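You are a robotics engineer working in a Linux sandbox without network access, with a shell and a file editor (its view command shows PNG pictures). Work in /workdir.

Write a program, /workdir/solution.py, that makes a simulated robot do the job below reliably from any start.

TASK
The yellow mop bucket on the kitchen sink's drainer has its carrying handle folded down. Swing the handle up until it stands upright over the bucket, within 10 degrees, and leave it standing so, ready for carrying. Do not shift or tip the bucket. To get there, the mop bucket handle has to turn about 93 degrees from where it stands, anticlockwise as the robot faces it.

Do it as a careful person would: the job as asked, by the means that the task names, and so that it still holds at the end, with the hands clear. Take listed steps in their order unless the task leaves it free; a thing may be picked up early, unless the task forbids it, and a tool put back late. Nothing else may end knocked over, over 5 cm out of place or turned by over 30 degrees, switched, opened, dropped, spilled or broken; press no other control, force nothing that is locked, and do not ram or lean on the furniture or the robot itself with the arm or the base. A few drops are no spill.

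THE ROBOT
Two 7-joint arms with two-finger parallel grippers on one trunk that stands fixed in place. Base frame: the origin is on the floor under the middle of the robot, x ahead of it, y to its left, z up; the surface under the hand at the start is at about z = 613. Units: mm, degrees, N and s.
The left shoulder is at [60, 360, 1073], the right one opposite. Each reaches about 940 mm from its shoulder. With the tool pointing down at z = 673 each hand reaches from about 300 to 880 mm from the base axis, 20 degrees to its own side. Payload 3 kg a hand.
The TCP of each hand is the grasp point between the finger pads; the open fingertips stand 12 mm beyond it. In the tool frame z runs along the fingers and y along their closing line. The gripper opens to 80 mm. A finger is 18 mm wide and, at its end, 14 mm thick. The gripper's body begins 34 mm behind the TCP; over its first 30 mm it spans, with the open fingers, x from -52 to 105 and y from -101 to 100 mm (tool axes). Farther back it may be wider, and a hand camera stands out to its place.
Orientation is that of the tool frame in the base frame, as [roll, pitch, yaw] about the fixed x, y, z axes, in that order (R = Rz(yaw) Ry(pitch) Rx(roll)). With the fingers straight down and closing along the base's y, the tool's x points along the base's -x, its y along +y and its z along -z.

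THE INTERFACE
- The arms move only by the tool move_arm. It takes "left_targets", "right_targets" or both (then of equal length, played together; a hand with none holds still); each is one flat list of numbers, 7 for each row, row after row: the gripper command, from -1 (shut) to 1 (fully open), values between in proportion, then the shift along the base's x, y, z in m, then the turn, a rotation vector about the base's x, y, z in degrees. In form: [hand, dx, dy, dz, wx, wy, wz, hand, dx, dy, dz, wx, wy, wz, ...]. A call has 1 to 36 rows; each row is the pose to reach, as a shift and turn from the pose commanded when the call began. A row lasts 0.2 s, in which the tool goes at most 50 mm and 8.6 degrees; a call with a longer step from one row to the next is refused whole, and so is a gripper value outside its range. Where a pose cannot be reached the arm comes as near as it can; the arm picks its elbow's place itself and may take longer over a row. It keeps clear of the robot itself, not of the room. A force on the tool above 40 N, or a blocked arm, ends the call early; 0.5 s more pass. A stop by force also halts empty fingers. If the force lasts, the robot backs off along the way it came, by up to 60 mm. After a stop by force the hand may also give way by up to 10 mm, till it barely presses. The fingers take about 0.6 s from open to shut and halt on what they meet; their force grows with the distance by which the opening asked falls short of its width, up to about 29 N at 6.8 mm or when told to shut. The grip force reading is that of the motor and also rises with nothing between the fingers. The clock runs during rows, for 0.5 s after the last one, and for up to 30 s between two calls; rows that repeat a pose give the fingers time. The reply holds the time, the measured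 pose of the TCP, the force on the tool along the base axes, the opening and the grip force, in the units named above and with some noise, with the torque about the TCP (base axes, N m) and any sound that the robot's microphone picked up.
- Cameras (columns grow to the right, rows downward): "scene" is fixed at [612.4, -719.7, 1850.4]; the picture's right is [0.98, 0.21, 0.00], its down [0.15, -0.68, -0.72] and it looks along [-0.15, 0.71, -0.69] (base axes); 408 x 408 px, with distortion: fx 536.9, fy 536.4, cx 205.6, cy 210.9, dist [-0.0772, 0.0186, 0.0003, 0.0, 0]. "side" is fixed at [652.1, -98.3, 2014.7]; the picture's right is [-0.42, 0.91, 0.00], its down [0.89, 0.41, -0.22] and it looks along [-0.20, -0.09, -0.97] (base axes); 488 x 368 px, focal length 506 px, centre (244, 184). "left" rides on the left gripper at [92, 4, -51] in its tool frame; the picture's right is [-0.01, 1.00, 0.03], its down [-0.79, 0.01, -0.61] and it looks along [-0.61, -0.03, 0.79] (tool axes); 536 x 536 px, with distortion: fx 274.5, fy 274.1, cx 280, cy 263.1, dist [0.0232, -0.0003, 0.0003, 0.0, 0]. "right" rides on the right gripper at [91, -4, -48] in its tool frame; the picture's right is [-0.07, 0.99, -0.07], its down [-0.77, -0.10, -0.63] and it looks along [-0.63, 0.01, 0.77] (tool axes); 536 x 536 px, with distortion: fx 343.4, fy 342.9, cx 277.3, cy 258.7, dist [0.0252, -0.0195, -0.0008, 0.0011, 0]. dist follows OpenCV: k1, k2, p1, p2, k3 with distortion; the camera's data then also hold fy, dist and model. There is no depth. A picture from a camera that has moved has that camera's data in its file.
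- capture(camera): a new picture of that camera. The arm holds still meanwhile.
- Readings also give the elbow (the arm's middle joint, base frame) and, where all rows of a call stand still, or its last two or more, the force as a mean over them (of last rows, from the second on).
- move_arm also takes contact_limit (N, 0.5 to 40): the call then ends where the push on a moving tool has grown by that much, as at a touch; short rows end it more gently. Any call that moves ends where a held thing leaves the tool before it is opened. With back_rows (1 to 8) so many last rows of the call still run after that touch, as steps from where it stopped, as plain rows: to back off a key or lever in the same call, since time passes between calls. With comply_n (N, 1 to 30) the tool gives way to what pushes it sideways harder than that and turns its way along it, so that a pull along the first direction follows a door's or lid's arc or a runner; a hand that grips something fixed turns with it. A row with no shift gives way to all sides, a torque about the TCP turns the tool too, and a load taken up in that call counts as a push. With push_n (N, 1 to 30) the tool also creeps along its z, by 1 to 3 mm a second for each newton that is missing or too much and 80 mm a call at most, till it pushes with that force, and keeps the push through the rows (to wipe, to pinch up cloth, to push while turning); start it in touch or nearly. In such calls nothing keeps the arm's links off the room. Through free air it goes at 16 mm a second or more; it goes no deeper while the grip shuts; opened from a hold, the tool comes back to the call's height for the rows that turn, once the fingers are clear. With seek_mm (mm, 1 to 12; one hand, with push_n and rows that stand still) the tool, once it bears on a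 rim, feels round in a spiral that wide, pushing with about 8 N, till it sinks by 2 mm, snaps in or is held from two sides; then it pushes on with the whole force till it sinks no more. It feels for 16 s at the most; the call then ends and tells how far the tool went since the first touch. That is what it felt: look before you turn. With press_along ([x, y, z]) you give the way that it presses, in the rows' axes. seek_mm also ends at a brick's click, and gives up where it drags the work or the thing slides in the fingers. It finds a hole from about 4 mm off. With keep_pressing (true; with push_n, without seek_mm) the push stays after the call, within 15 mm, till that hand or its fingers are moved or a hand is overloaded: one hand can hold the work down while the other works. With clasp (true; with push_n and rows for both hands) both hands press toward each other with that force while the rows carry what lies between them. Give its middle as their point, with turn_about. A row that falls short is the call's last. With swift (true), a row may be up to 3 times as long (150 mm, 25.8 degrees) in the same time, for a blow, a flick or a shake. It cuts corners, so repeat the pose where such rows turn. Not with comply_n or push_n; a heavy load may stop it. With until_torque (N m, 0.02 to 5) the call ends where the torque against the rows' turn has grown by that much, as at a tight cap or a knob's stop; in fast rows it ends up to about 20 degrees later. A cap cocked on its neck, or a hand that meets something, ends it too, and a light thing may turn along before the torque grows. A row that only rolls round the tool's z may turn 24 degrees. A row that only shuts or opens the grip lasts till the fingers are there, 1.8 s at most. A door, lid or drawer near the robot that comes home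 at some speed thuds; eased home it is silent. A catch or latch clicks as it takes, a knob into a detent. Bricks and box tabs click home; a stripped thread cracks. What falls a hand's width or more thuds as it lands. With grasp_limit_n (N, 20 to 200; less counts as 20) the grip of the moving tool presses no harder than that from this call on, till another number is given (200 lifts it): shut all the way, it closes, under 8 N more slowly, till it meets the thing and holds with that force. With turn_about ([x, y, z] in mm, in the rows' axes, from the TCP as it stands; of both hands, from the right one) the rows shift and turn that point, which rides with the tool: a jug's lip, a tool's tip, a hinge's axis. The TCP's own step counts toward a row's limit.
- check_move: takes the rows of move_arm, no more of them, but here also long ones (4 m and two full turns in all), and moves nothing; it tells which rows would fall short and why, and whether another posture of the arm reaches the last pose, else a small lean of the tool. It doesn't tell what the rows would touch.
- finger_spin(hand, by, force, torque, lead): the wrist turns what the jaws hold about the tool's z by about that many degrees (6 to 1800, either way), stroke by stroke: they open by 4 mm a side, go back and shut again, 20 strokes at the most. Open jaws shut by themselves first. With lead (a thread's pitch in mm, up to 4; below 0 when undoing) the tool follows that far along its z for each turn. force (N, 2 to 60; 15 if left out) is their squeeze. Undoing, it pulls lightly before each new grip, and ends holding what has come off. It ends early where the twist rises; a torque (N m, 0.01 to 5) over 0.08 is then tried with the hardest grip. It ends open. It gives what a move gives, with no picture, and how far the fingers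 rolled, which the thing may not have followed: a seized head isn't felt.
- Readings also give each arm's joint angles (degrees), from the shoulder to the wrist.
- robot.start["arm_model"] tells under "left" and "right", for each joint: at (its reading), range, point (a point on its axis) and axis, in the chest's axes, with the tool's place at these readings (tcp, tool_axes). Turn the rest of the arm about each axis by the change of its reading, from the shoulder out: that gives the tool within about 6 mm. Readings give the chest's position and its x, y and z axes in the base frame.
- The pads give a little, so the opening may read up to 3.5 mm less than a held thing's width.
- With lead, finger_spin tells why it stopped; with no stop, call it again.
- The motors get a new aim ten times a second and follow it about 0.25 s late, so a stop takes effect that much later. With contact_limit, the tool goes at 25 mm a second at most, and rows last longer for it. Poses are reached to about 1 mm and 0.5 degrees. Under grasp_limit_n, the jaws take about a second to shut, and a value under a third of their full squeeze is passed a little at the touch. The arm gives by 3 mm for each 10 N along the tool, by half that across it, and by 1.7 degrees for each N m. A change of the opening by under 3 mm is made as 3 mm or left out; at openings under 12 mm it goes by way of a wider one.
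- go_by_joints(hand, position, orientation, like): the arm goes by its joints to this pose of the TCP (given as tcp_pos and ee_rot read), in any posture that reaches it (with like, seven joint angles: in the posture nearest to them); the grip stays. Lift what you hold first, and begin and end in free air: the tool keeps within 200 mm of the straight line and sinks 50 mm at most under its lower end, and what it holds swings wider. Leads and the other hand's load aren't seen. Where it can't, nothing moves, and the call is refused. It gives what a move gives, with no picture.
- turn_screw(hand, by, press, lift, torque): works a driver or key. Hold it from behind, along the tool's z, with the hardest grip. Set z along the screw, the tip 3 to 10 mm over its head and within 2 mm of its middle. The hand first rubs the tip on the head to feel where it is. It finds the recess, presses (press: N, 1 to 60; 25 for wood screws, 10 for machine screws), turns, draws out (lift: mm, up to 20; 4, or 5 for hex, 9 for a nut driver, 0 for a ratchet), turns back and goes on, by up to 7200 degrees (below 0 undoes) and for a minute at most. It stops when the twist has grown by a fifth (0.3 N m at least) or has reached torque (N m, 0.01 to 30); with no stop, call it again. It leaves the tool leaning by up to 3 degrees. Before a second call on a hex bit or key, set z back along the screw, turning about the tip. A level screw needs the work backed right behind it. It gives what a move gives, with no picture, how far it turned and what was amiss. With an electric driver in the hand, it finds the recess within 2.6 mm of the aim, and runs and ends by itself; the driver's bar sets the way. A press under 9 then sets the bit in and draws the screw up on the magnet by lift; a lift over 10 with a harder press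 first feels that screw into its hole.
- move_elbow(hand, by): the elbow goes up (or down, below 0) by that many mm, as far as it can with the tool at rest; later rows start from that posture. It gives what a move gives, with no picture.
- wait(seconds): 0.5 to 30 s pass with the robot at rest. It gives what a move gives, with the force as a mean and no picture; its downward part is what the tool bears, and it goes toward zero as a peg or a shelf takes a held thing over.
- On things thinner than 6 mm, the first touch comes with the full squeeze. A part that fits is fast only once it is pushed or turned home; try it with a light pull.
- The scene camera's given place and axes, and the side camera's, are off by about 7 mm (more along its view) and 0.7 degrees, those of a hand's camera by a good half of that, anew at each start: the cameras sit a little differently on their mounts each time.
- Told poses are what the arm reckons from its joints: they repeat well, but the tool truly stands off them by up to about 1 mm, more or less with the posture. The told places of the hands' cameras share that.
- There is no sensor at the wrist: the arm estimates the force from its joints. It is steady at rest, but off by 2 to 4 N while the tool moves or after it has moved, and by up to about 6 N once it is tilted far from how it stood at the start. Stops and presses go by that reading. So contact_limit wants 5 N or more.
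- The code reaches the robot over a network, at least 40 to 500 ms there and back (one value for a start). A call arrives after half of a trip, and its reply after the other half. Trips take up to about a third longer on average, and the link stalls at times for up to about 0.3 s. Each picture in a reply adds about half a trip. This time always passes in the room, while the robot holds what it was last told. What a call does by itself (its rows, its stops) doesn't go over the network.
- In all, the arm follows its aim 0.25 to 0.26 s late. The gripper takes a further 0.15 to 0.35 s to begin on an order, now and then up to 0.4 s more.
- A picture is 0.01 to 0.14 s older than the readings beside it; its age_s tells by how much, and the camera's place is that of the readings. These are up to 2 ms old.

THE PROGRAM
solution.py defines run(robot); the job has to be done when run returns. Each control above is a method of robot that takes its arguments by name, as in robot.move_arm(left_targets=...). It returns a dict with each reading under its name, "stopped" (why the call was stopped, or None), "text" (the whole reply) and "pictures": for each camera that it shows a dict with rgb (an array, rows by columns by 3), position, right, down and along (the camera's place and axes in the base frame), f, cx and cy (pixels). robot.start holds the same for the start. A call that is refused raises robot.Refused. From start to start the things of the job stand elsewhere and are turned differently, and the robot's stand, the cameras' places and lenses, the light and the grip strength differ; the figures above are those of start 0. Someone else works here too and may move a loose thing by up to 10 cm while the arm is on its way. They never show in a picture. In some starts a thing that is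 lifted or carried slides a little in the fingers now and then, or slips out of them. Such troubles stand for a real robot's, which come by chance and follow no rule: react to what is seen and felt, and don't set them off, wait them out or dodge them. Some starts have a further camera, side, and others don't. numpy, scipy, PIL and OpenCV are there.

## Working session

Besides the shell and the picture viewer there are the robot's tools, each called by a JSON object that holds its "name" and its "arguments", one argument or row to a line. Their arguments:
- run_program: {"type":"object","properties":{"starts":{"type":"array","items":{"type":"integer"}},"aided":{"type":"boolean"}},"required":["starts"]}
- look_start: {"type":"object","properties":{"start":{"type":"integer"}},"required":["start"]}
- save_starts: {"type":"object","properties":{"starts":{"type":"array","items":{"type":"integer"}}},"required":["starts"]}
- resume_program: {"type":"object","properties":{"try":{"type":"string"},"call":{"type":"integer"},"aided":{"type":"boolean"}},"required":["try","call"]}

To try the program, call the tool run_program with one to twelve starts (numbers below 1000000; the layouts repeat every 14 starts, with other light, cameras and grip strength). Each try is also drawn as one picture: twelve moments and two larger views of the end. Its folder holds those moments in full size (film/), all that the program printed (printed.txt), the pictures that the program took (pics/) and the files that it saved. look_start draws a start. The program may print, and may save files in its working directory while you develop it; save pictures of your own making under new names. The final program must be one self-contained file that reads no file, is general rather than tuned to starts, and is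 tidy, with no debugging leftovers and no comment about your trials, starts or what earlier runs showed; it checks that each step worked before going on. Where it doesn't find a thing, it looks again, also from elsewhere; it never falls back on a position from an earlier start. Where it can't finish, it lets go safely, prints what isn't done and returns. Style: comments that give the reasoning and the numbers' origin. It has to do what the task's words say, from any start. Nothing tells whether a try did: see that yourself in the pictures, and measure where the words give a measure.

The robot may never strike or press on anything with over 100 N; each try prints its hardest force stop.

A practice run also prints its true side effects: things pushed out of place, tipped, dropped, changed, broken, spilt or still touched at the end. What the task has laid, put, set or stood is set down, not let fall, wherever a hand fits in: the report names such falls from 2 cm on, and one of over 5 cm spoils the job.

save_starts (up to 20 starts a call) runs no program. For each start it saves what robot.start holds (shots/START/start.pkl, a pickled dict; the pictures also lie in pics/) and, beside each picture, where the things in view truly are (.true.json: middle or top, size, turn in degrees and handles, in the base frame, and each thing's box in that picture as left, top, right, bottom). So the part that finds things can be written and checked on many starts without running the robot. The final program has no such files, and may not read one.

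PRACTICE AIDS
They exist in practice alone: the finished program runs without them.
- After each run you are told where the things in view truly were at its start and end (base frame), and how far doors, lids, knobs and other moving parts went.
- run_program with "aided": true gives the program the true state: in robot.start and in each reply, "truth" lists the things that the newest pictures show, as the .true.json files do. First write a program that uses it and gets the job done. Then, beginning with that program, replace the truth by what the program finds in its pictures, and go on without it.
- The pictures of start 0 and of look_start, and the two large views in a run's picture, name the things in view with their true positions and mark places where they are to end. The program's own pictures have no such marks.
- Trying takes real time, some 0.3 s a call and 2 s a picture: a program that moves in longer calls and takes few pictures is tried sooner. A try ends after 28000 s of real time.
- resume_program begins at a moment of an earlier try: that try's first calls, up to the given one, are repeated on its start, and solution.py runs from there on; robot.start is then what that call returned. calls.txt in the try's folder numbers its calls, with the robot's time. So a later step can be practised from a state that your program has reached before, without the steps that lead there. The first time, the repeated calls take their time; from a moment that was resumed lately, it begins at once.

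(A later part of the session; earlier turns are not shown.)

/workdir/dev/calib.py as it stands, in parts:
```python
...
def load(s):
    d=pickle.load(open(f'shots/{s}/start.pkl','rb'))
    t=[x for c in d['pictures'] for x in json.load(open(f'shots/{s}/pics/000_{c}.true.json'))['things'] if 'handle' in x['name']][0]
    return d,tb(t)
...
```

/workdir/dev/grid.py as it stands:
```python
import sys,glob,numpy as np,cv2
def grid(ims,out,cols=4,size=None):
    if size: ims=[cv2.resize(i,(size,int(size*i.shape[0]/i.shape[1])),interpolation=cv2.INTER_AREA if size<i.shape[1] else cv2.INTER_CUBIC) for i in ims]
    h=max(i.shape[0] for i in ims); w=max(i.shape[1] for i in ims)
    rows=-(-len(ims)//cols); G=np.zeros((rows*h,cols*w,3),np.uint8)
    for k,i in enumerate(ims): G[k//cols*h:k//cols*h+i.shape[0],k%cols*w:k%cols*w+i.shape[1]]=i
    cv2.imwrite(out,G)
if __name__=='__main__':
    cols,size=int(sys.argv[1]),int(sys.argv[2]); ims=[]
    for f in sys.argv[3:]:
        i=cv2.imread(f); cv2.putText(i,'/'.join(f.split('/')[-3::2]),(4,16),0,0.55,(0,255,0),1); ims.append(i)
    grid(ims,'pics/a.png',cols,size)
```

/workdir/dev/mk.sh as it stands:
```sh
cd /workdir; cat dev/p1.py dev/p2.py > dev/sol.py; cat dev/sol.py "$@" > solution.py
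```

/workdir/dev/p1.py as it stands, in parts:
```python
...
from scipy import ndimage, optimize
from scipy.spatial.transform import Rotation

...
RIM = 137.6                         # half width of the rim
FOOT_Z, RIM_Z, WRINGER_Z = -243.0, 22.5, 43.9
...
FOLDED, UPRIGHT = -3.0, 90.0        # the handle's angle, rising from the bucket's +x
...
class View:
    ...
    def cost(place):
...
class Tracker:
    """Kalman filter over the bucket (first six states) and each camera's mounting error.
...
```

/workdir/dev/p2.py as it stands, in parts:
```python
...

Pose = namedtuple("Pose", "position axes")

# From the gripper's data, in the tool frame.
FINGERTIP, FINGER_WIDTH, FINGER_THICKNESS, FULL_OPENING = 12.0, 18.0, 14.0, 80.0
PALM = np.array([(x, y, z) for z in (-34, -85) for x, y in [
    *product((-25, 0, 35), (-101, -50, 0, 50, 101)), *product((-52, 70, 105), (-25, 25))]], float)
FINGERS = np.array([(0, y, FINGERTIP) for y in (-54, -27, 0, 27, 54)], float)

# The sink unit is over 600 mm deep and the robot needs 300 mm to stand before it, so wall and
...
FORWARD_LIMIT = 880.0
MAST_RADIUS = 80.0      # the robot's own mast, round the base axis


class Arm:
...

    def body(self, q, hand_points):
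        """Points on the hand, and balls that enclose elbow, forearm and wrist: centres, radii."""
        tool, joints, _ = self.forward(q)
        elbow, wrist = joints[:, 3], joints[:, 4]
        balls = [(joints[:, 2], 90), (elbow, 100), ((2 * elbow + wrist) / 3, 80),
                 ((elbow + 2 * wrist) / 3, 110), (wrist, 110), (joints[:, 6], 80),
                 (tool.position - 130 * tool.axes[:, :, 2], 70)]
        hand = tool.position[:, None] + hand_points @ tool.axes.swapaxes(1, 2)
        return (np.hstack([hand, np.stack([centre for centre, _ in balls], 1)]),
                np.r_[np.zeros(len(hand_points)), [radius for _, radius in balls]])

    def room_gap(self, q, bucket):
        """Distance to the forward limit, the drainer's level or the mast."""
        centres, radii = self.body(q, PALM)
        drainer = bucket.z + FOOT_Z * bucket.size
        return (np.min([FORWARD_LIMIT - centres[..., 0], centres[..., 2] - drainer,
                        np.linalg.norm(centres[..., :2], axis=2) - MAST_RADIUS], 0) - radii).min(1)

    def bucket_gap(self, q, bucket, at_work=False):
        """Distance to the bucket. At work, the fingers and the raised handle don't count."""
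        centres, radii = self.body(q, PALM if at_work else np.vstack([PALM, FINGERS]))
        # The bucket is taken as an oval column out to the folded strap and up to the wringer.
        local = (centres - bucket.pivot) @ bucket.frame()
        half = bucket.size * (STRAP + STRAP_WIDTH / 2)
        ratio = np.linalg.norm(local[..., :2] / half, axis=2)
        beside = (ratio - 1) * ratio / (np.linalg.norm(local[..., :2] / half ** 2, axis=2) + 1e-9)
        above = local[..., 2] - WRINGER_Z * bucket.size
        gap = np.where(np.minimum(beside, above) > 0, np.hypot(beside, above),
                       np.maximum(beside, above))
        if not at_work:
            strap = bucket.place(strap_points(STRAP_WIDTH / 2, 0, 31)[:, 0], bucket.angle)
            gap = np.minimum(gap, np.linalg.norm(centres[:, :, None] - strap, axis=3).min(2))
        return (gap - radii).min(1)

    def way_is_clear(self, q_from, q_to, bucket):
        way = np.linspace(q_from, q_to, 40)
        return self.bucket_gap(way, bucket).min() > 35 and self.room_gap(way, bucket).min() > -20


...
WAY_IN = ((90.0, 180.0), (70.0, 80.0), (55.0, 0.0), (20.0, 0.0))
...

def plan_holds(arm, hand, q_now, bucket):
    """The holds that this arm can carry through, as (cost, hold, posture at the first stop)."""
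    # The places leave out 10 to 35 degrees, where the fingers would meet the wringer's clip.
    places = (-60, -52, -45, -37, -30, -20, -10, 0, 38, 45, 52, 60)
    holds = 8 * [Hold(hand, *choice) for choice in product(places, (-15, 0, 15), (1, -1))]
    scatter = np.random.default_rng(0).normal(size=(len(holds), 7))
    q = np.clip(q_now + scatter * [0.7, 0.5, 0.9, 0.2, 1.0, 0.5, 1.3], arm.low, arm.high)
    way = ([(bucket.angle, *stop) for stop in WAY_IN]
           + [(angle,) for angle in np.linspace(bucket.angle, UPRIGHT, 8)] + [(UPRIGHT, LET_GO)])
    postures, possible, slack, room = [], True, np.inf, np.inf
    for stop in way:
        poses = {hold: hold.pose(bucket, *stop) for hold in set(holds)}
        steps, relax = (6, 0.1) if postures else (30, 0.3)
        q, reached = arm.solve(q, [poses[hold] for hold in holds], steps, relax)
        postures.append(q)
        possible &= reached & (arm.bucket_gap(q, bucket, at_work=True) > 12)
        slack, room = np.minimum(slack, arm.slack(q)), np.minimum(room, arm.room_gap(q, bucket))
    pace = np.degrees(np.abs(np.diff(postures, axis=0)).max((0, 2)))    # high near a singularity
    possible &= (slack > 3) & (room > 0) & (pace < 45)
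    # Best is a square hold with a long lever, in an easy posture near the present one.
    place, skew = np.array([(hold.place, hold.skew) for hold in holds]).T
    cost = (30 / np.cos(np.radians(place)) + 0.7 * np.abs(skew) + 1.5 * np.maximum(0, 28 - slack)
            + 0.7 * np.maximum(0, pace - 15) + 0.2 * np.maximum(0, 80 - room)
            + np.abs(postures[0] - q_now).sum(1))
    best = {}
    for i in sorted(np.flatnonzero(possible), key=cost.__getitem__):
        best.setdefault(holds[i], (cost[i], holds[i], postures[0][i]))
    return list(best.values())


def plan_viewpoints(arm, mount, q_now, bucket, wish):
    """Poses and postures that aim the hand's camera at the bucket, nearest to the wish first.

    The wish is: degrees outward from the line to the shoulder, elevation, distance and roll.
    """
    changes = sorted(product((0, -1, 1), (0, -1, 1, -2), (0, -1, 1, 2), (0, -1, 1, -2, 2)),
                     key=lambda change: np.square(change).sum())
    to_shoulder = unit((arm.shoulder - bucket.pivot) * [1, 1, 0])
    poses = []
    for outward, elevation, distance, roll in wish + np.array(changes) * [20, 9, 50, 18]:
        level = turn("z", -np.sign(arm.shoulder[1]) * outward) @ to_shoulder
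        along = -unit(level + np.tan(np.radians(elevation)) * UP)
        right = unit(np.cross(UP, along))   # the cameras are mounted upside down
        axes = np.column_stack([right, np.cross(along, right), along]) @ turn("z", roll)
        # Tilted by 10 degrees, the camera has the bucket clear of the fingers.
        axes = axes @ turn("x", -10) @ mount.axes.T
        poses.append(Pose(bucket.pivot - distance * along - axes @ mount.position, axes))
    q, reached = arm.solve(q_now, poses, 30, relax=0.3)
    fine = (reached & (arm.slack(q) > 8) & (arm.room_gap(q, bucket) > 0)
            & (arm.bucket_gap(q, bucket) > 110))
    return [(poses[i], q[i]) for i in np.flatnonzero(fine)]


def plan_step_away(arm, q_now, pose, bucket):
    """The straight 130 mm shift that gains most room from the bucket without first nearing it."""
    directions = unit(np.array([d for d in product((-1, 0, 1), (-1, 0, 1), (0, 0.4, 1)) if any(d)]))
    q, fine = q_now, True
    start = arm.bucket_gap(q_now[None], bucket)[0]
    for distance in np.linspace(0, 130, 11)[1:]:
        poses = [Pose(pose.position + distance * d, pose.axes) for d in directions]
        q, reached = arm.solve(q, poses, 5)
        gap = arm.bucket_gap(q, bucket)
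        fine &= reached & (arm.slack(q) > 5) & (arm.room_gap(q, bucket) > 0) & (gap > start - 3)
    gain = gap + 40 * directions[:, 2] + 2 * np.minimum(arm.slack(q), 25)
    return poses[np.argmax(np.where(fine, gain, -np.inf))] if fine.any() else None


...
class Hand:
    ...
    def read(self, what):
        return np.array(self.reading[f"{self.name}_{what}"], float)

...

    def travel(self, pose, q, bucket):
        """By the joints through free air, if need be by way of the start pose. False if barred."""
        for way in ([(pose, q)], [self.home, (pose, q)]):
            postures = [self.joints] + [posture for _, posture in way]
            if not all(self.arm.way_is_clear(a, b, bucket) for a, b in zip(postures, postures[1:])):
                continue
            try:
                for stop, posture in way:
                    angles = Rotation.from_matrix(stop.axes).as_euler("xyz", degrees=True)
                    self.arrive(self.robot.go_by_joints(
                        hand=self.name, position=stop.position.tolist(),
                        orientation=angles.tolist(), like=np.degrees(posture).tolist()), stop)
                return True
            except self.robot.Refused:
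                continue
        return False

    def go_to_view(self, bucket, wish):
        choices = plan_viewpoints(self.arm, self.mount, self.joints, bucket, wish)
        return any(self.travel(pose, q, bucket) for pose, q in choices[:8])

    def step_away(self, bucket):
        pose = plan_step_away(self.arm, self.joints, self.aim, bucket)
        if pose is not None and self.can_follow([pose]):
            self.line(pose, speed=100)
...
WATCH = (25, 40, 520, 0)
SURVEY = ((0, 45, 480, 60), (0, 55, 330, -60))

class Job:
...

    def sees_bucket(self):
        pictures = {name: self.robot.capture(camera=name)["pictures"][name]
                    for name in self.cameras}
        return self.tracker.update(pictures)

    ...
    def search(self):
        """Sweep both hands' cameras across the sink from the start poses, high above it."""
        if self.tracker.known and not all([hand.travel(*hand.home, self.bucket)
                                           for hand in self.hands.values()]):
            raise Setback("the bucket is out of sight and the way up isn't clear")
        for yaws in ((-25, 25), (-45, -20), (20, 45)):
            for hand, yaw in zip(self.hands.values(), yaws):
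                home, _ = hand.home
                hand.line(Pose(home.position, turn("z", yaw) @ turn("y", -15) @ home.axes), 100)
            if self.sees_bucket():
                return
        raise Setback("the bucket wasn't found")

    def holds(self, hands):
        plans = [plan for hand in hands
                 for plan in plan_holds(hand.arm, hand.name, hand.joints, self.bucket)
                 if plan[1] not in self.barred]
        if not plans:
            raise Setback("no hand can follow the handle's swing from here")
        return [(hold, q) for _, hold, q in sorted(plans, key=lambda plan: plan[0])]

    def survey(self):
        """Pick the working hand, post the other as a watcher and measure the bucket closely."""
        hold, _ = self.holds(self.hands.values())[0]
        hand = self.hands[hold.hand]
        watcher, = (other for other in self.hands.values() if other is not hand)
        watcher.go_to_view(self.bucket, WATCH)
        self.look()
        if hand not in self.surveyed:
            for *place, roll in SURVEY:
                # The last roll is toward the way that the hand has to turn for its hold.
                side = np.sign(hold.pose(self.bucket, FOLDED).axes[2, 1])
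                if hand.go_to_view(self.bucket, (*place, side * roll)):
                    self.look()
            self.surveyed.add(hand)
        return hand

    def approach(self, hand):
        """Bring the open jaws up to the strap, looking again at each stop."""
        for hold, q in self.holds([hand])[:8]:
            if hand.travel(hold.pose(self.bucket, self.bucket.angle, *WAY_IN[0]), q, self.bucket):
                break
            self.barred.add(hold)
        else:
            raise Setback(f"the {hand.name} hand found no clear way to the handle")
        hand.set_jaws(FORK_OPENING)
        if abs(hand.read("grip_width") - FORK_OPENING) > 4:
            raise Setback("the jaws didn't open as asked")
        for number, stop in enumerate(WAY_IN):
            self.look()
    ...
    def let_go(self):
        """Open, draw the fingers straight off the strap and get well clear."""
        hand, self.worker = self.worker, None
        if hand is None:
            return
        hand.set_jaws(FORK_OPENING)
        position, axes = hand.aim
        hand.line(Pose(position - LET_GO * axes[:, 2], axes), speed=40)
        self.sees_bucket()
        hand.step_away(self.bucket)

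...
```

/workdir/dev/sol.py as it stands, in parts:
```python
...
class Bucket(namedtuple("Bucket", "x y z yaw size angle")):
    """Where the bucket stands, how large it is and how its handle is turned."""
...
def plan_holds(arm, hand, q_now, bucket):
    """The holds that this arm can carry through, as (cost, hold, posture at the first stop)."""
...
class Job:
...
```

View /workdir/pics/a.png

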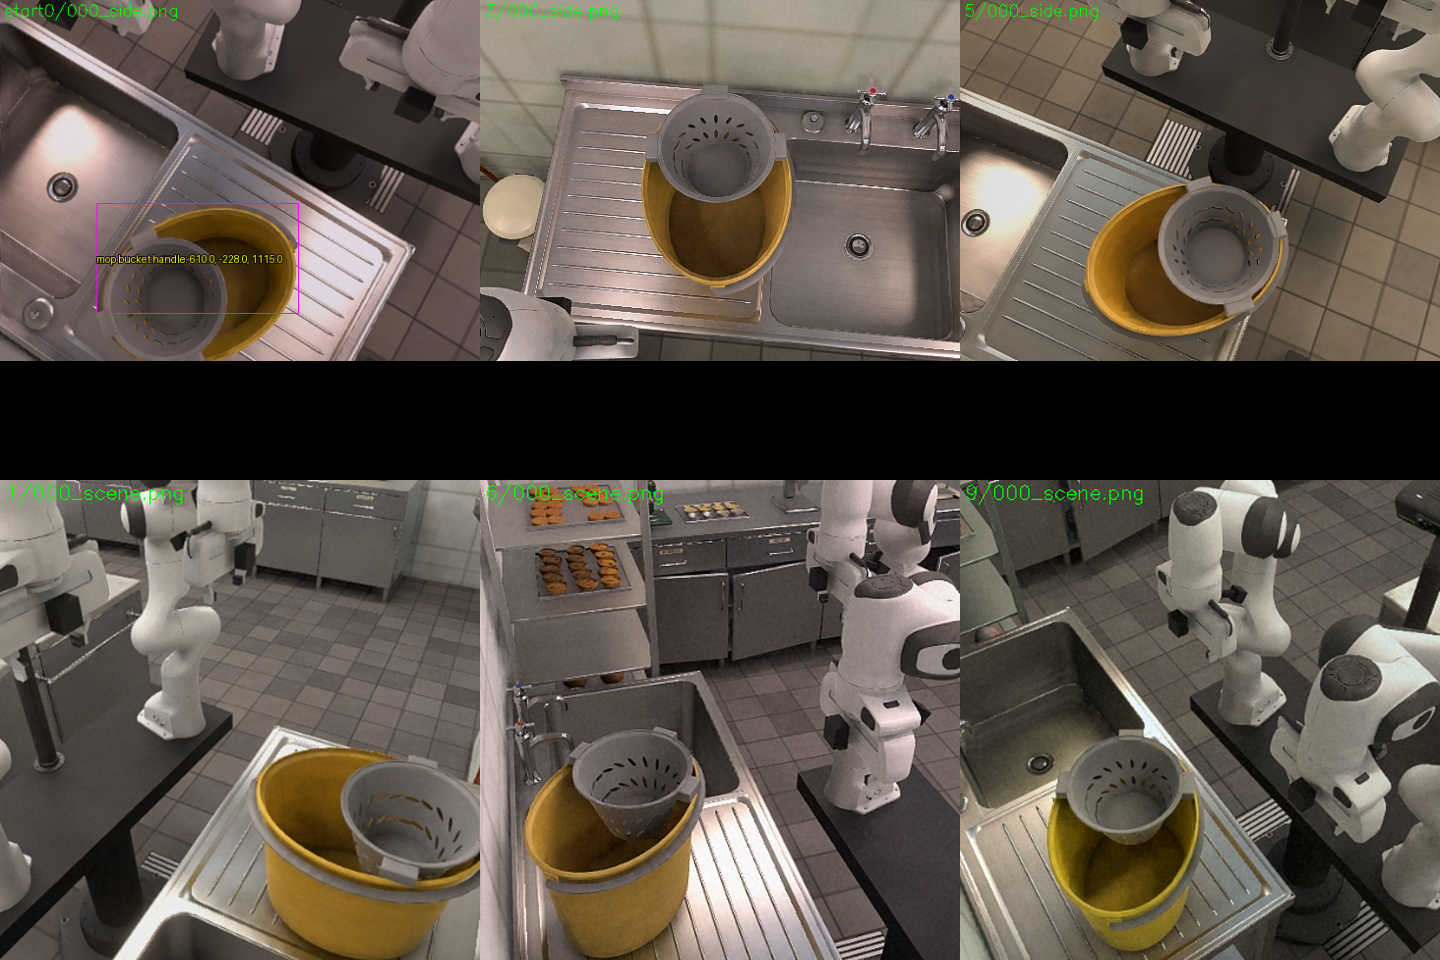

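View /workdir/runs/005_start13/film.png

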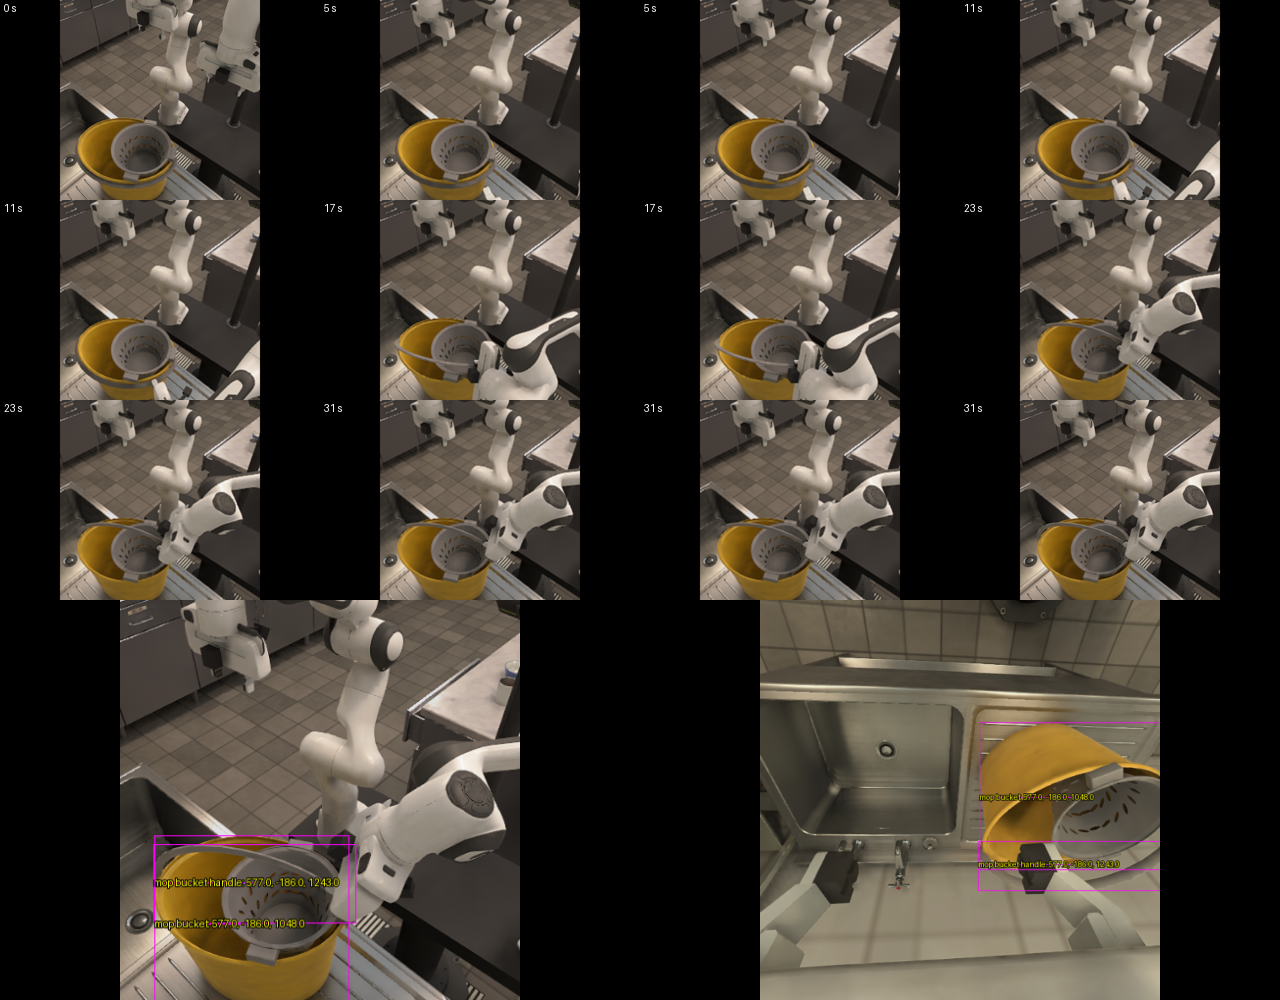

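```bash
cd /workdir && cat > dev/dbg.py <<'E'
import sys,time; sys.path.insert(0,'dev')
from calib import load
import sol
from sol import *
import types
np.set_printoptions(suppress=True,linewidth=200)
for s,c,u,v in [(5,'side',320,48),(1,'scene',48,284),(5,'side',308,40),(5,'side',332,40),(1,'scene',232,232),(5,'side',143,67),(5,'side',424,195)]:
    d,b=load(s); p=d['pictures'][c]; k=p['rgb'].shape[1]/480
    r=np.array(p['right'])*(u*k-p['cx'])+np.array(p['down'])*(v*k-p['cy'])+np.array(p['along'])*p['f']
    print(s,c,(p['position']+r*(740-p['position'][2])/r[2]).round())
for F,M in [(880,80),(880,0),(920,0)]:
  sol.FORWARD_LIMIT=F; sol.MAST_RADIUS=M
  for s in range(14):
    d,b=load(s); b=Bucket(*b); J=Job(types.SimpleNamespace(start=d)); J.tracker.state[:6]=b
    P=sorted([p for h in J.hands.values() for p in plan_holds(h.arm,h.name,h.joints,b)],key=lambda p:p[0])
    print(F,M,s,len(P),[(round(p[0]),*p[1]) for p in P[:4]])
E
OMP_NUM_THREADS=1 python3 dev/dbg.py
```

```text
5 side [-152.    6.  740.]
1 scene [-143.   15.  740.]
5 side [-163.  -43.  740.]
5 side [-199.   28.  740.]
1 scene [178. 508. 740.]
5 side [ 180. -478.  740.]
5 side [172. 488. 740.]
880 80 0 22 [(60, 'left', -45, 0, 1), (61, 'left', -20, -15, 1), (62, 'left', -20, -15, -1), (71, 'right', 0, 0, 1)]
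880 80 1 32 [(36, 'right', -20, 0, 1), (42, 'right', -30, 0, 1), (44, 'right', -37, 0, 1), (47, 'right', -10, -15, 1)]
880 80 2 11 [(72, 'left', -52, -15, -1), (74, 'left', -60, 0, -1), (76, 'left', -45, -15, -1), (81, 'right', 0, 0, -1)]
880 80 3 25 [(34, 'right', -10, 0, 1), (36, 'right', -20, 0, 1), (39, 'right', -30, 0, 1), (44, 'right', -37, 0, 1)]
880 80 4 6 [(80, 'right', 0, 15, 1), (82, 'right', 38, -15, 1), (103, 'right', 38, -15, -1), (107, 'left', -60, -15, -1)]
880 80 5 18 [(42, 'left', 38, 0, -1), (47, 'left', 45, 0, -1), (53, 'left', 38, 15, -1), (53, 'left', 52, 0, -1)]
880 80 6 3 [(56, 'right', 38, 0, -1), (60, 'right', 38, -15, -1), (62, 'right', 45, -15, -1)]
880 80 7 24 [(47, 'left', -30, 0, 1), (50, 'left', -37, 0, 1), (51, 'left', -20, 0, 1), (51, 'left', -45, 0, 1)]
880 80 8 22 [(76, 'left', -20, 0, 1), (77, 'right', 0, 0, -1), (80, 'left', 0, -15, 1), (81, 'left', -10, -15, 1)]
880 80 9 3 [(73, 'right', 45, 0, -1), (80, 'right', 38, 15, -1), (109, 'right', 38, 15, 1)]
880 80 10 14 [(60, 'right', 38, 0, 1), (66, 'right', 38, -15, -1), (69, 'right', 45, -15, -1), (73, 'right', 45, -15, 1)]
880 80 11 42 [(34, 'right', -10, 0, 1), (36, 'right', -20, 0, 1), (39, 'right', -30, 0, 1), (41, 'right', -37, 0, 1)]
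880 80 12 28 [(42, 'left', 38, 0, -1), (46, 'left', 45, 0, -1), (47, 'left', 0, 15, -1), (52, 'left', 38, -15, -1)]
880 80 13 15 [(47, 'left', 45, 0, -1), (53, 'left', 38, 15, -1), (53, 'left', 52, 0, -1), (57, 'left', 45, 15, -1)]
880 0 0 44 [(39, 'left', -30, 0, 1), (44, 'left', -37, 0, 1), (44, 'left', -30, 0, -1), (47, 'left', -20, -15, 1)]
880 0 1 32 [(36, 'right', -20, 0, 1), (42, 'right', -30, 0, 1), (43, 'right', -37, 0, 1), (47, 'right', -10, -15, 1)]
880 0 2 14 [(61, 'right', -10, 0, -1), (66, 'right', -20, 15, -1), (70, 'right', 0, 0, -1), (72, 'left', -52, -15, -1)]
880 0 3 25 [(34, 'right', -10, 0, 1), (36, 'right', -20, 0, 1), (39, 'right', -30, 0, 1), (44, 'right', -37, 0, 1)]
880 0 4 38 [(43, 'left', -20, 0, 1), (46, 'left', -20, 0, -1), (51, 'left', -10, -15, 1), (53, 'left', -30, 0, 1)]
880 0 5 18 [(42, 'left', 38, 0, -1), (47, 'left', 45, 0, -1), (53, 'left', 38, 15, -1), (53, 'left', 52, 0, -1)]
880 0 6 3 [(51, 'right', 38, 0, -1), (55, 'right', 38, -15, -1), (62, 'right', 45, -15, -1)]
880 0 7 24 [(41, 'left', -30, 0, 1), (46, 'left', -37, 0, 1), (50, 'left', -20, 0, 1), (51, 'left', -20, -15, 1)]
880 0 8 24 [(55, 'left', -10, 0, 1), (61, 'right', 0, 0, -1), (66, 'left', 0, -15, 1), (72, 'left', -20, 0, 1)]
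880 0 9 8 [(50, 'right', 38, 0, -1), (54, 'right', 38, 0, 1), (59, 'right', 38, -15, -1), (63, 'right', 45, -15, -1)]
880 0 10 24 [(48, 'right', 38, 0, 1), (52, 'right', 45, 0, -1), (53, 'right', 38, -15, -1), (55, 'right', 45, 0, 1)]
880 0 11 42 [(34, 'right', -10, 0, 1), (36, 'right', -20, 0, 1), (39, 'right', -30, 0, 1), (41, 'right', -37, 0, 1)]
880 0 12 28 [(42, 'left', 38, 0, -1), (46, 'left', 45, 0, -1), (47, 'left', 0, 15, -1), (52, 'left', 38, -15, -1)]
880 0 13 15 [(47, 'left', 45, 0, -1), (53, 'left', 38, 15, -1), (53, 'left', 52, 0, -1), (57, 'left', 45, 15, -1)]
920 0 0 44 [(39, 'left', -30, 0, 1), (44, 'left', -37, 0, 1), (44, 'left', -30, 0, -1), (47, 'left', -20, -15, 1)]
920 0 1 32 [(36, 'right', -20, 0, 1), (42, 'right', -30, 0, 1), (43, 'right', -37, 0, 1), (46, 'right', -10, -15, 1)]
920 0 2 14 [(61, 'right', -10, 0, -1), (66, 'right', -20, 15, -1), (70, 'right', 0, 0, -1), (72, 'left', -52, -15, -1)]
920 0 3 25 [(34, 'right', -10, 0, 1), (36, 'right', -20, 0, 1), (39, 'right', -30, 0, 1), (44, 'right', -37, 0, 1)]
920 0 4 38 [(43, 'left', -20, 0, 1), (46, 'left', -20, 0, -1), (51, 'left', -10, -15, 1), (53, 'left', -30, 0, 1)]
920 0 5 18 [(42, 'left', 38, 0, -1), (47, 'left', 45, 0, -1), (53, 'left', 38, 15, -1), (53, 'left', 52, 0, -1)]
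920 0 6 3 [(51, 'right', 38, 0, -1), (55, 'right', 38, -15, -1), (62, 'right', 45, -15, -1)]
920 0 7 24 [(41, 'left', -30, 0, 1), (46, 'left', -37, 0, 1), (50, 'left', -20, 0, 1), (51, 'left', -20, -15, 1)]
920 0 8 24 [(55, 'left', -10, 0, 1), (61, 'right', 0, 0, -1), (66, 'left', 0, -15, 1), (72, 'left', -20, 0, 1)]
920 0 9 8 [(50, 'right', 38, 0, -1), (54, 'right', 38, 0, 1), (59, 'right', 38, -15, -1), (63, 'right', 45, -15, -1)]
920 0 10 24 [(48, 'right', 38, 0, 1), (52, 'right', 45, 0, -1), (53, 'right', 38, -15, -1), (55, 'right', 45, 0, 1)]
920 0 11 42 [(34, 'right', -10, 0, 1), (36, 'right', -20, 0, 1), (39, 'right', -30, 0, 1), (41, 'right', -37, 0, 1)]
920 0 12 28 [(42, 'left', 38, 0, -1), (44, 'left', 0, 15, -1), (46, 'left', 45, 0, -1), (52, 'left', 38, -15, -1)]
920 0 13 15 [(47, 'left', 45, 0, -1), (53, 'left', 38, 15, -1), (53, 'left', 52, 0, -1), (57, 'left', 45, 15, -1)]
```

```bash
cd /workdir && python3 - <<'E'
import re
p=open('dev/p2.py').read()
def rep(a,b,n=1):
    global p
    assert p.count(a)>=1,a
    if n: assert p.count(a)==n,(a,p.count(a))
    p=p.replace(a,b)
rep('''Pose = namedtuple("Pose", "position axes")
''','''Pose = namedtuple("Pose", "position axes")
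# What an arm has to keep off: the bucket, and balls that enclose the other arm.
Scene = namedtuple("Scene", "bucket centres radii", defaults=(np.zeros((0, 0, 3)), np.zeros(0)))
''')
rep('''FINGERS = np.array([(0, y, FINGERTIP) for y in (-54, -27, 0, 27, 54)], float)
''','''WHOLE_HAND = np.vstack([PALM, [(0, y, FINGERTIP) for y in (-54, -27, 0, 27, 54)]])
''')
rep('''MAST_RADIUS = 80.0      # the robot's own mast, round the base axis
''','')
rep('''    def room_gap(self, q, bucket):
        """Distance to the forward limit, the drainer's level or the mast."""
        centres, radii = self.body(q, PALM)
        drainer = bucket.z + FOOT_Z * bucket.size
        return (np.min([FORWARD_LIMIT - centres[..., 0], centres[..., 2] - drainer,
                        np.linalg.norm(centres[..., :2], axis=2) - MAST_RADIUS], 0) - radii).min(1)
''','''    def room_gap(self, q, scene):
        """Distance to the forward limit, the drainer's level or the other arm."""
        centres, radii = self.body(q)
        drainer = scene.bucket.z + FOOT_Z * scene.bucket.size
        other = (cdist(centres.reshape(-1, 3), scene.centres.reshape(-1, 3))
                 - np.tile(scene.radii, len(scene.centres))).min(1, initial=np.inf)
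        return (np.min([FORWARD_LIMIT - centres[..., 0], centres[..., 2] - drainer,
                        other.reshape(len(q), -1)], 0) - radii).min(1)
''')
rep('def body(self, q, hand_points):','def body(self, q, hand_points=WHOLE_HAND):')
rep('PALM if at_work else np.vstack([PALM, FINGERS])','PALM if at_work else WHOLE_HAND')
rep('''    def way_is_clear(self, q_from, q_to, bucket):
        way = np.linspace(q_from, q_to, 40)
        return self.bucket_gap(way, bucket).min() > 35 and self.room_gap(way, bucket).min() > -20
''','''    def way_is_clear(self, q_from, q_to, scene):
        way = np.linspace(q_from, q_to, 40)
        room = self.room_gap(way, scene)
        return self.bucket_gap(way, scene.bucket).min() > 35 and room.min() > min(room[0], 0) - 20
''')
rep('''def plan_holds(arm, hand, q_now, bucket):
    """The holds that this arm can carry through, as (cost, hold, posture at the first stop)."""
''','''def plan_holds(arm, hand, q_now, scene):
    """The holds that this arm can carry through, as (cost, hold, postures along the way)."""
    bucket = scene.bucket
''')
rep('np.minimum(room, arm.room_gap(q, bucket))','np.minimum(room, arm.room_gap(q, scene))')
rep('(cost[i], holds[i], postures[0][i])','(cost[i], holds[i], [q[i] for q in postures])')
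rep('def plan_viewpoints(arm, mount, q_now, bucket, wish):','def plan_viewpoints(arm, mount, q_now, scene, wish):')
rep('''    changes = sorted(''','''    bucket = scene.bucket
    changes = sorted(''')
rep('(arm.room_gap(q, bucket) > 0)\n','(arm.room_gap(q, scene) > 40)\n')
rep('def plan_step_away(arm, q_now, pose, bucket):','def plan_step_away(arm, q_now, pose, scene):')
rep('arm.bucket_gap(q_now[None], bucket)[0]','arm.bucket_gap(q_now[None], scene.bucket)[0]')
rep('gap = arm.bucket_gap(q, bucket)','gap = arm.bucket_gap(q, scene.bucket)')
rep('(arm.room_gap(q, bucket) > 0) &','(arm.room_gap(q, scene) > 0) &')
rep('def travel(self, pose, q, bucket):','def travel(self, pose, q, scene):')
rep('way_is_clear(a, b, bucket)','way_is_clear(a, b, scene)')
rep('''    def go_to_view(self, bucket, wish):
        choices = plan_viewpoints(self.arm, self.mount, self.joints, bucket, wish)
        return any(self.travel(pose, q, bucket) for pose, q in choices[:8])

    def step_away(self, bucket):
        pose = plan_step_away(self.arm, self.joints, self.aim, bucket)
''','''    def go_to_view(self, scene, wish):
        choices = plan_viewpoints(self.arm, self.mount, self.joints, scene, wish)
        return any(self.travel(pose, q, scene) for pose, q in choices[:8])

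    def step_away(self, scene):
        pose = plan_step_away(self.arm, self.joints, self.aim, scene)
''')
rep('SURVEY = ((0, 45, 480, 60), (0, 55, 330, -60))','SURVEY = ((0, 45, 480, -60), (0, 55, 330, 60))')
rep('''    def sees_bucket(self):''','''    def other(self, hand):
        return next(other for other in self.hands.values() if other is not hand)

    def scene(self, hand, planned=()):
        """What is in this hand's way, with the other arm as it stands and as it is planned."""
        other = self.other(hand)
        return Scene(self.bucket, *other.arm.body(np.array([other.joints, *planned])))

    def sees_bucket(self):''')
rep('hand.travel(*hand.home, self.bucket)','hand.travel(*hand.home, self.scene(hand))')
rep('''    def holds(self, hands):
        plans = [plan for hand in hands
                 for plan in plan_holds(hand.arm, hand.name, hand.joints, self.bucket)
''','''    def holds(self, hands, scene):
        plans = [plan for hand in hands
                 for plan in plan_holds(hand.arm, hand.name, hand.joints, scene)
''')
rep('return [(hold, q) for _, hold, q in sorted(plans, key=lambda plan: plan[0])]','return [plan[1:] for plan in sorted(plans, key=lambda plan: plan[0])]')
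rep('''        hold, _ = self.holds(self.hands.values())[0]
        hand = self.hands[hold.hand]
        watcher, = (other for other in self.hands.values() if other is not hand)
        watcher.go_to_view(self.bucket, WATCH)
''','''        hold, postures = self.holds(self.hands.values(), Scene(self.bucket))[0]
        hand = self.hands[hold.hand]
        watcher = self.other(hand)
        watcher.go_to_view(self.scene(watcher, postures), WATCH)
''')
rep('''                side = np.sign(hold.pose(self.bucket, FOLDED).axes[2, 1])
                if hand.go_to_view(self.bucket, (*place, side * roll)):''','''                if hand.go_to_view(self.scene(hand), (*place, hold.flip * roll)):''')
rep('''        for hold, q in self.holds([hand])[:8]:
            if hand.travel(hold.pose(self.bucket, self.bucket.angle, *WAY_IN[0]), q, self.bucket):
''','''        bucket, scene = self.bucket, self.scene(hand)
        for hold, postures in self.holds([hand], scene)[:8]:
            if hand.travel(hold.pose(bucket, bucket.angle, *WAY_IN[0]), postures[0], scene):
''')
rep('hand.step_away(self.bucket)','hand.step_away(self.scene(hand))')
open('dev/p2.py','w').write(p)
p=open('dev/p1.py').read()
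rep('from scipy.spatial.transform','from scipy.spatial.distance import cdist\nfrom scipy.spatial.transform')
open('dev/p1.py','w').write(p)
E
cat > dev/wrap.py <<'E'


# ---- debug wrapper ----
import time as _t
def _tb(t):
    P=np.array(t['pivot']);d=np.array(t['handles'][0])-P; a=t['axis']
    y1=np.arctan2(d[1],d[0]); y2=np.arctan2(-a[0],a[1]); y=y1+0.5*np.angle(np.exp(1j*(y2-y1))) if t['now']>60 else y2
    return np.array([*P,np.degrees(y),np.linalg.norm(d)/141.8,90-t['now']])
class _Proxy:
    def __init__(s,r):
        s.r=r; s.start=r.start; s.Refused=r.Refused; s.truth=None; s.note(r.start); s.first=s.truth
    def note(s,r):
        for x in r.get('truth') or []:
            if 'handle' in x['name']: s.truth=_tb(x)
    def __getattr__(s,n):
        f=getattr(s.r,n)
        def g(**k):
            try: r=f(**k)
            except s.Refused as e: print('   REFUSED',n,e); raise
            s.note(r)
            if n=='check_move':
                if 'every row' not in r['text']: print('   check:',r['text'])
            elif n!='capture':
                h=k.get('hand') or ('left' if 'left_targets' in k else 'right')
                tr='' if s.truth is None else f"d {(s.truth-s.first)[:4].round(1).tolist()} ang {s.truth[5]:.1f}"
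                extra=[l for l in r['text'].split('\n') if 'sound' in l or 'heard' in l]
                print(f"  {r['time']:.0f}s {n[:4]} {h[0]}",np.round(r[h+'_tcp_pos']).astype(int).tolist(),'F',r[h+'_ft_force'],'w',r[h+'_grip_width'],'q',np.round(r[h+'_joint angles']).astype(int).tolist(),
                      ('like off %d'%np.abs(np.array(k['like'])-r[h+'_joint angles']).max()) if 'like' in k else '',tr,r['stopped'] or '',extra or '')
            return r
        return g
_run=run
def run(robot):
    P=_Proxy(robot); up=Tracker.update
    def update(self,pics):
        t0=_t.process_time(); ok=up(self,pics); e=self.state[:6]-(P.truth if P.truth is not None else 0); e[3]=(e[3]+180)%360-180; e[4]*=RIM
        print('LOOK',ok,'err' if P.truth is not None else 'est',e.round(1).tolist(),'moved %.1f'%self.moved,'handle',self.handle_seen,'%.1fs'%(_t.process_time()-t0))
        return ok
    Tracker.update=update
    if '_hook' in globals(): _hook(P)
    _run(P)
E
bash dev/mk.sh dev/wrap.py; python3 -c "import ast;ast.parse(open('/workdir/solution.py').read())"
```

```text
(no output)
```

{"name": "run_program", "arguments": {
  "starts": [3,13,0],
  "aided": true
}}

```text
start 3: the program ran to its end; ended at 74 s after 62 calls; force stops 0; side effects: none; picture: runs/007_start3/film.png
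truly, at the start (base frame, mm): mop bucket handle middle [635.0, -363.0, 1154.0], turned to 93.0 degrees (shut 93.0, open -93.0)
truly, at the end (base frame, mm): mop bucket handle middle [636.0, -264.0, 1258.0], turned to 0.2 degrees (shut 93.0, open -93.0); mop bucket middle [636.0, -264.0, 1051.0], turned -1.0 degrees
truly, parts that move: mop bucket handle turns from 93 (shut) to -93 (open) degrees: 93 at the start, 0.2 to 93 on the way, 0.2 at the end; kitchen sink hot tap head turns from 0 (shut) to 85 (open) degrees: 0 at the start, 0 to 0 on the way, 0 at the end; kitchen sink cold tap head turns from 0 (shut) to 85 (open) degrees: 0 at the start, 0 to 0 on the way, 0 at the end
, -36, 103, 10, 80, 52] like off 3 d [0.0, 0.0, 0.0, 0.0] ang -3.0  
LOOK True err [-0.9, -0.4, -1.3, -0.2, -0.1, -0.0] moved 0.2 handle True 0.7s
  22s go_b r [583, -514, 1324] F [1.1, 2.6, 2.8] w 80.0 q [1, 17, -49, 94, 94, 131, -17] like off 76 d [0.0, 0.0, 0.0, 0.0] ang -3.0  
  24s move r [583, -514, 1324] F [1.3, 1.5, 3.5] w 31.7 q [1, 17, -49, 94, 94, 131, -17]  d [0.0, 0.0, 0.0, 0.0] ang -3.0  
LOOK True err [-0.5, -0.3, -1.9, -0.2, -0.0, -0.1] moved 0.1 handle True 0.6s
  30s move r [586, -494, 1225] F [0.8, 2.5, 3.1] w 31.7 q [2, 19, -47, 103, 88, 128, -30]  d [0.0, 0.0, 0.0, 0.0] ang -3.0  
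LOOK True err [-0.6, -0.4, -1.8, -0.2, -0.1, 0.0] moved 0.1 handle True 0.7s
  37s move r [588, -478, 1146] F [0.8, 1.7, 2.6] w 31.7 q [2, 24, -45, 108, 85, 127, -40]  d [0.0, 0.0, 0.0, 0.0] ang -3.0  
LOOK True err [-0.5, -0.4, -1.9, -0.3, -0.0, 0.1] moved 0.2 handle True 0.7s
  41s move r [593, -444, 1148] F [1.4, 0.1, 1.1] w 31.7 q [8, 21, -46, 111, 86, 123, -40]  d [0.0, 0.0, 0.0, 0.0] ang -3.0  
LOOK True err [-0.4, -0.3, -1.9, -0.3, 0.0, 0.2] moved 0.2 handle True 0.7s
  45s move r [596, -425, 1149] F [0.3, -0.5, 2.1] w 31.7 q [10, 19, -45, 113, 86, 120, -40]  d [0.0, 0.0, 0.0, 0.0] ang -3.0  
  50s move r [597, -395, 1249] F [0.0, -1.6, 1.0] w 31.7 q [22, -3, -42, 105, 52, 91, -22]  d [0.0, 0.0, 0.0, 0.1] ang 30.1  
LOOK True err [-0.5, -0.3, -2.0, -0.4, 0.9, -0.0] moved 0.1 handle True 0.7s
  53s move r [598, -388, 1244] F [0.4, -1.2, 1.2] w 31.7 q [22, -4, -42, 107, 52, 89, -22]  d [0.0, 0.0, 0.0, 0.1] ang 30.1  
  55s move r [598, -388, 1244] F [0.4, -0.8, 1.6] w 8.3 q [22, -4, -42, 107, 52, 90, -22]  d [0.0, 0.0, 0.0, 0.1] ang 34.5  
  61s move r [600, -264, 1309] F [1.7, -1.7, -1.0] w 8.3 q [29, -5, -18, 91, -3, 86, 13]  d [0.0, 0.0, 0.0, -0.5] ang 89.6  
  63s move r [600, -263, 1309] F [0.7, -2.0, 0.0] w 32.3 q [29, -5, -18, 91, -3, 87, 13]  d [0.0, 0.0, 0.0, -0.5] ang 89.8  
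  66s move r [592, -264, 1368] F [0.7, -1.8, -0.8] w 32.3 q [29, -2, -18, 78, -2, 96, 12]  d [0.0, 0.0, 0.0, -0.5] ang 89.8  
LOOK True err [-0.5, -0.6, -1.7, 0.2, 0.2, -0.1] moved 0.5 handle True 0.7s
  70s move r [501, -263, 1459] F [0.2, -1.1, -0.5] w 32.3 q [30, -8, -14, 69, -4, 111, 15]  d [0.0, 0.0, 0.0, -0.5] ang 89.8  
  72s wait r [500, -264, 1460] F [0.2, -1.3, 0.0] w 32.3 q [30, -8, -14, 69, -4, 111, 15]  d [0.0, 0.0, 0.0, -0.5] ang 89.8  
LOOK True err [-0.6, -0.6, -1.7, 0.2, 0.3, -0.1] moved 0.1 handle True 0.7s
Done: the handle stands 0.3 degrees off upright.

start 13: the program ran to its end; ended at 67 s after 62 calls; force stops 0; side effects: none; picture: runs/007_start13/film.png
truly, at the start (base frame, mm): mop bucket handle middle [661.0, -147.0, 1145.0], turned to 93.0 degrees (shut 93.0, open -93.0)
truly, at the end (base frame, mm): mop bucket handle middle [577.0, -186.0, 1243.0], turned to 0.1 degrees (shut 93.0, open -93.0); mop bucket middle [577.0, -186.0, 1048.0], turned 115.0 degrees
truly, parts that move: mop bucket handle turns from 93 (shut) to -93 (open) degrees: 93 at the start, 0.1 to 93 on the way, 0.1 at the end
81, 59] like off 0 d [0.0, 0.0, 0.0, 0.0] ang -3.0  
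LOOK True err [-1.0, 0.7, -0.7, -0.3, 0.7, -0.3] moved 0.2 handle True 0.6s
  20s go_b l [630, 83, 1320] F [-1.9, 0.8, -2.6] w 79.9 q [48, 27, -56, 87, 108, 122, -10] like off 82 d [0.0, 0.0, 0.0, 0.0] ang -3.0  
  22s move l [630, 83, 1320] F [-1.9, 1.3, -2.4] w 32.0 q [48, 27, -56, 87, 108, 122, -10]  d [0.0, 0.0, 0.0, 0.0] ang -3.0  
LOOK True err [-0.8, 0.3, -1.5, -0.3, 0.7, 0.0] moved 0.3 handle True 0.6s
  29s move l [623, 64, 1220] F [-0.9, 1.7, -1.2] w 32.0 q [50, 30, -55, 95, 106, 121, -22]  d [0.0, 0.0, 0.0, 0.0] ang -3.0  
LOOK True err [-1.0, 0.4, -1.4, -0.3, 0.6, 0.2] moved 0.3 handle True 0.6s
  35s move l [618, 51, 1142] F [-1.9, 0.9, -1.9] w 32.0 q [50, 35, -53, 99, 105, 121, -30]  d [0.0, 0.0, 0.0, 0.0] ang -3.0  
LOOK True err [-1.1, 0.6, -1.3, -0.3, 0.5, 0.2] moved 0.2 handle True 0.7s
  39s move l [605, 18, 1144] F [-1.7, 1.9, -2.4] w 32.0 q [55, 34, -53, 101, 106, 118, -30]  d [0.0, 0.0, 0.0, 0.0] ang -3.0  
LOOK True err [-1.1, 0.6, -1.3, -0.3, 0.5, 0.1] moved 0.0 handle True 0.7s
  42s move l [597, 0, 1144] F [-1.4, 1.0, -2.0] w 32.0 q [56, 33, -52, 102, 107, 115, -30]  d [0.0, 0.0, 0.0, 0.0] ang -3.0  
  48s move l [551, -22, 1235] F [-0.9, 0.3, -0.7] w 32.0 q [120, 16, -102, 107, 68, 72, -54]  d [0.0, 0.0, 0.0, -0.4] ang 54.2  
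LOOK True err [-0.9, 0.6, -1.3, -0.0, 0.7, -0.4] moved 0.6 handle True 0.7s
  50s move l [551, -30, 1228] F [-0.1, -0.1, -0.6] w 32.0 q [119, 15, -99, 107, 68, 70, -54]  d [0.0, 0.0, 0.0, -0.4] ang 54.1  
  52s move l [550, -29, 1228] F [-0.9, 0.1, 0.0] w 7.7 q [119, 15, -99, 107, 68, 70, -54]  d [0.0, 0.0, 0.0, -0.4] ang 61.2  
  55s move l [512, -47, 1239] F [0.9, -0.7, -0.2] w 7.7 q [137, 36, -115, 116, 72, 59, -67]  d [0.0, 1.0, 0.0, -0.4] ang 89.9  
  57s move l [512, -47, 1239] F [0.4, -0.7, -0.3] w 31.9 q [137, 36, -115, 116, 72, 59, -67]  d [0.0, 1.0, 0.0, -0.4] ang 89.9  
  59s move l [495, -9, 1283] F [1.0, -0.4, -1.0] w 31.9 q [142, 39, -125, 117, 70, 67, -66]  d [0.0, 1.0, 0.0, -0.4] ang 89.9  
LOOK True err [-0.8, -0.1, -1.3, -0.1, 0.8, -0.4] moved 0.8 handle True 0.7s
  63s move l [495, 82, 1374] F [0.3, -0.9, 0.2] w 31.9 q [138, 39, -138, 110, 65, 83, -67]  d [0.0, 1.0, 0.0, -0.4] ang 89.9  
  66s wait r [364, -396, 1475] F [-0.9, -0.6, -0.3] w 79.9 q [18, -40, -16, 97, 2, 102, -39]  d [0.0, 1.0, 0.0, -0.4] ang 89.9  
LOOK True err [-0.9, 0.1, -1.3, -0.1, 0.8, -0.3] moved 0.4 handle True 0.6s
Done: the handle stands 0.4 degrees off upright.

start 0: the program ran to its end; ended at 57 s after 62 calls; force stops 0; side effects: none; picture: runs/007_start0/film.png
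truly, at the start (base frame, mm): mop bucket handle middle [610.0, -228.0, 1115.0], turned to 93.0 degrees (shut 93.0, open -93.0)
truly, at the end (base frame, mm): mop bucket handle middle [668.0, -165.0, 1206.0], turned to 0.1 degrees (shut 93.0, open -93.0); mop bucket middle [668.0, -164.0, 1026.0], turned -43.0 degrees
truly, parts that move: mop bucket handle turns from 93 (shut) to -93 (open) degrees: 93 at the start, 0.1 to 93 on the way, 0.1 at the end
.0, 2.7] w 80.1 q [49, 19, 5, 63, -30, 84, -40] like off 0 d [0.0, 0.0, 0.0, 0.0] ang -3.0  
LOOK True err [-0.6, -0.9, -1.3, -0.3, 0.4, 0.1] moved 0.1 handle True 0.6s
  14s go_b l [432, -231, 1289] F [1.5, -0.6, 4.5] w 80.1 q [65, 29, 16, 76, -97, 105, 12] like off 1 d [0.0, 0.0, 0.0, 0.0] ang -3.0  
  16s move l [432, -231, 1288] F [1.6, -0.5, 4.5] w 31.7 q [65, 29, 16, 76, -97, 105, 12]  d [0.0, 0.0, 0.0, 0.0] ang -3.0  
LOOK True err [-0.9, -0.7, -1.0, -0.3, 0.3, 0.1] moved 0.2 handle True 0.6s
  22s move l [450, -222, 1190] F [0.5, -2.1, 5.8] w 31.7 q [63, 32, 15, 84, -96, 104, 23]  d [0.0, 0.0, 0.0, 0.0] ang -3.0  
LOOK True err [-1.1, -0.6, -1.0, -0.3, 0.2, 0.1] moved 0.3 handle True 0.7s
  27s move l [464, -216, 1111] F [-0.1, -1.4, 6.7] w 31.7 q [63, 36, 14, 86, -95, 103, 31]  d [0.0, 0.0, 0.0, 0.0] ang -3.0  
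LOOK True err [-1.3, -0.5, -1.1, -0.3, 0.2, 0.2] moved 0.3 handle True 0.7s
  30s move l [495, -202, 1112] F [0.8, -2.9, 5.9] w 31.7 q [60, 36, 13, 87, -96, 99, 31]  d [0.0, 0.0, 0.0, 0.0] ang -3.0  
LOOK True err [-1.3, -0.4, -1.2, -0.3, 0.2, 0.3] moved 0.3 handle True 0.7s
  33s move l [514, -194, 1113] F [0.6, -2.0, 6.6] w 31.7 q [59, 35, 12, 88, -96, 97, 31]  d [0.0, 0.0, 0.0, 0.0] ang -3.0  
  38s move l [537, -169, 1206] F [1.0, -1.9, 3.7] w 31.9 q [42, 20, 21, 84, -60, 75, 24]  d [0.0, 0.0, 0.0, -0.2] ang 37.5  
LOOK True err [-1.3, -0.4, -1.2, -0.1, 0.4, 0.2] moved 0.3 handle True 0.7s
  40s move l [545, -166, 1199] F [0.7, 0.3, 4.2] w 31.9 q [41, 21, 21, 84, -60, 74, 24]  d [0.0, 0.0, 0.0, -0.2] ang 37.8  
  42s move l [545, -166, 1199] F [0.9, -0.4, 5.1] w 7.0 q [41, 21, 21, 84, -60, 74, 24]  d [0.0, 0.0, 0.0, -0.2] ang 43.4  
  46s move l [601, -105, 1235] F [-2.0, -0.3, 2.7] w 7.0 q [18, 16, 27, 83, -8, 60, 2]  d [0.0, 0.0, 0.0, -0.6] ang 89.9  
  48s move l [601, -105, 1235] F [-1.1, -1.5, 2.9] w 32.1 q [18, 16, 27, 83, -8, 60, 2]  d [0.0, 0.0, 0.0, -0.6] ang 89.9  
  50s move l [584, -88, 1290] F [0.2, -1.4, 1.5] w 32.1 q [17, 12, 27, 79, -6, 66, 1]  d [0.0, 0.0, 0.0, -0.6] ang 89.9  
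LOOK True err [-1.4, -0.6, -1.0, 0.3, -0.3, 0.1] moved 0.5 handle True 0.6s
  54s move l [492, -88, 1381] F [0.4, -1.2, 2.6] w 32.1 q [19, 3, 29, 76, -3, 78, 5]  d [0.0, 0.0, 0.0, -0.6] ang 89.9  
  56s wait r [449, -361, 1432] F [0.7, -1.2, -0.8] w 80.1 q [10, -31, -10, 100, 5, 92, -44]  d [0.0, 0.0, 0.0, -0.6] ang 89.9  
LOOK True err [-1.5, -0.7, -1.0, 0.3, -0.2, 0.2] moved 0.3 handle True 0.7s
Done: the handle stands 0.1 degrees off upright.
```

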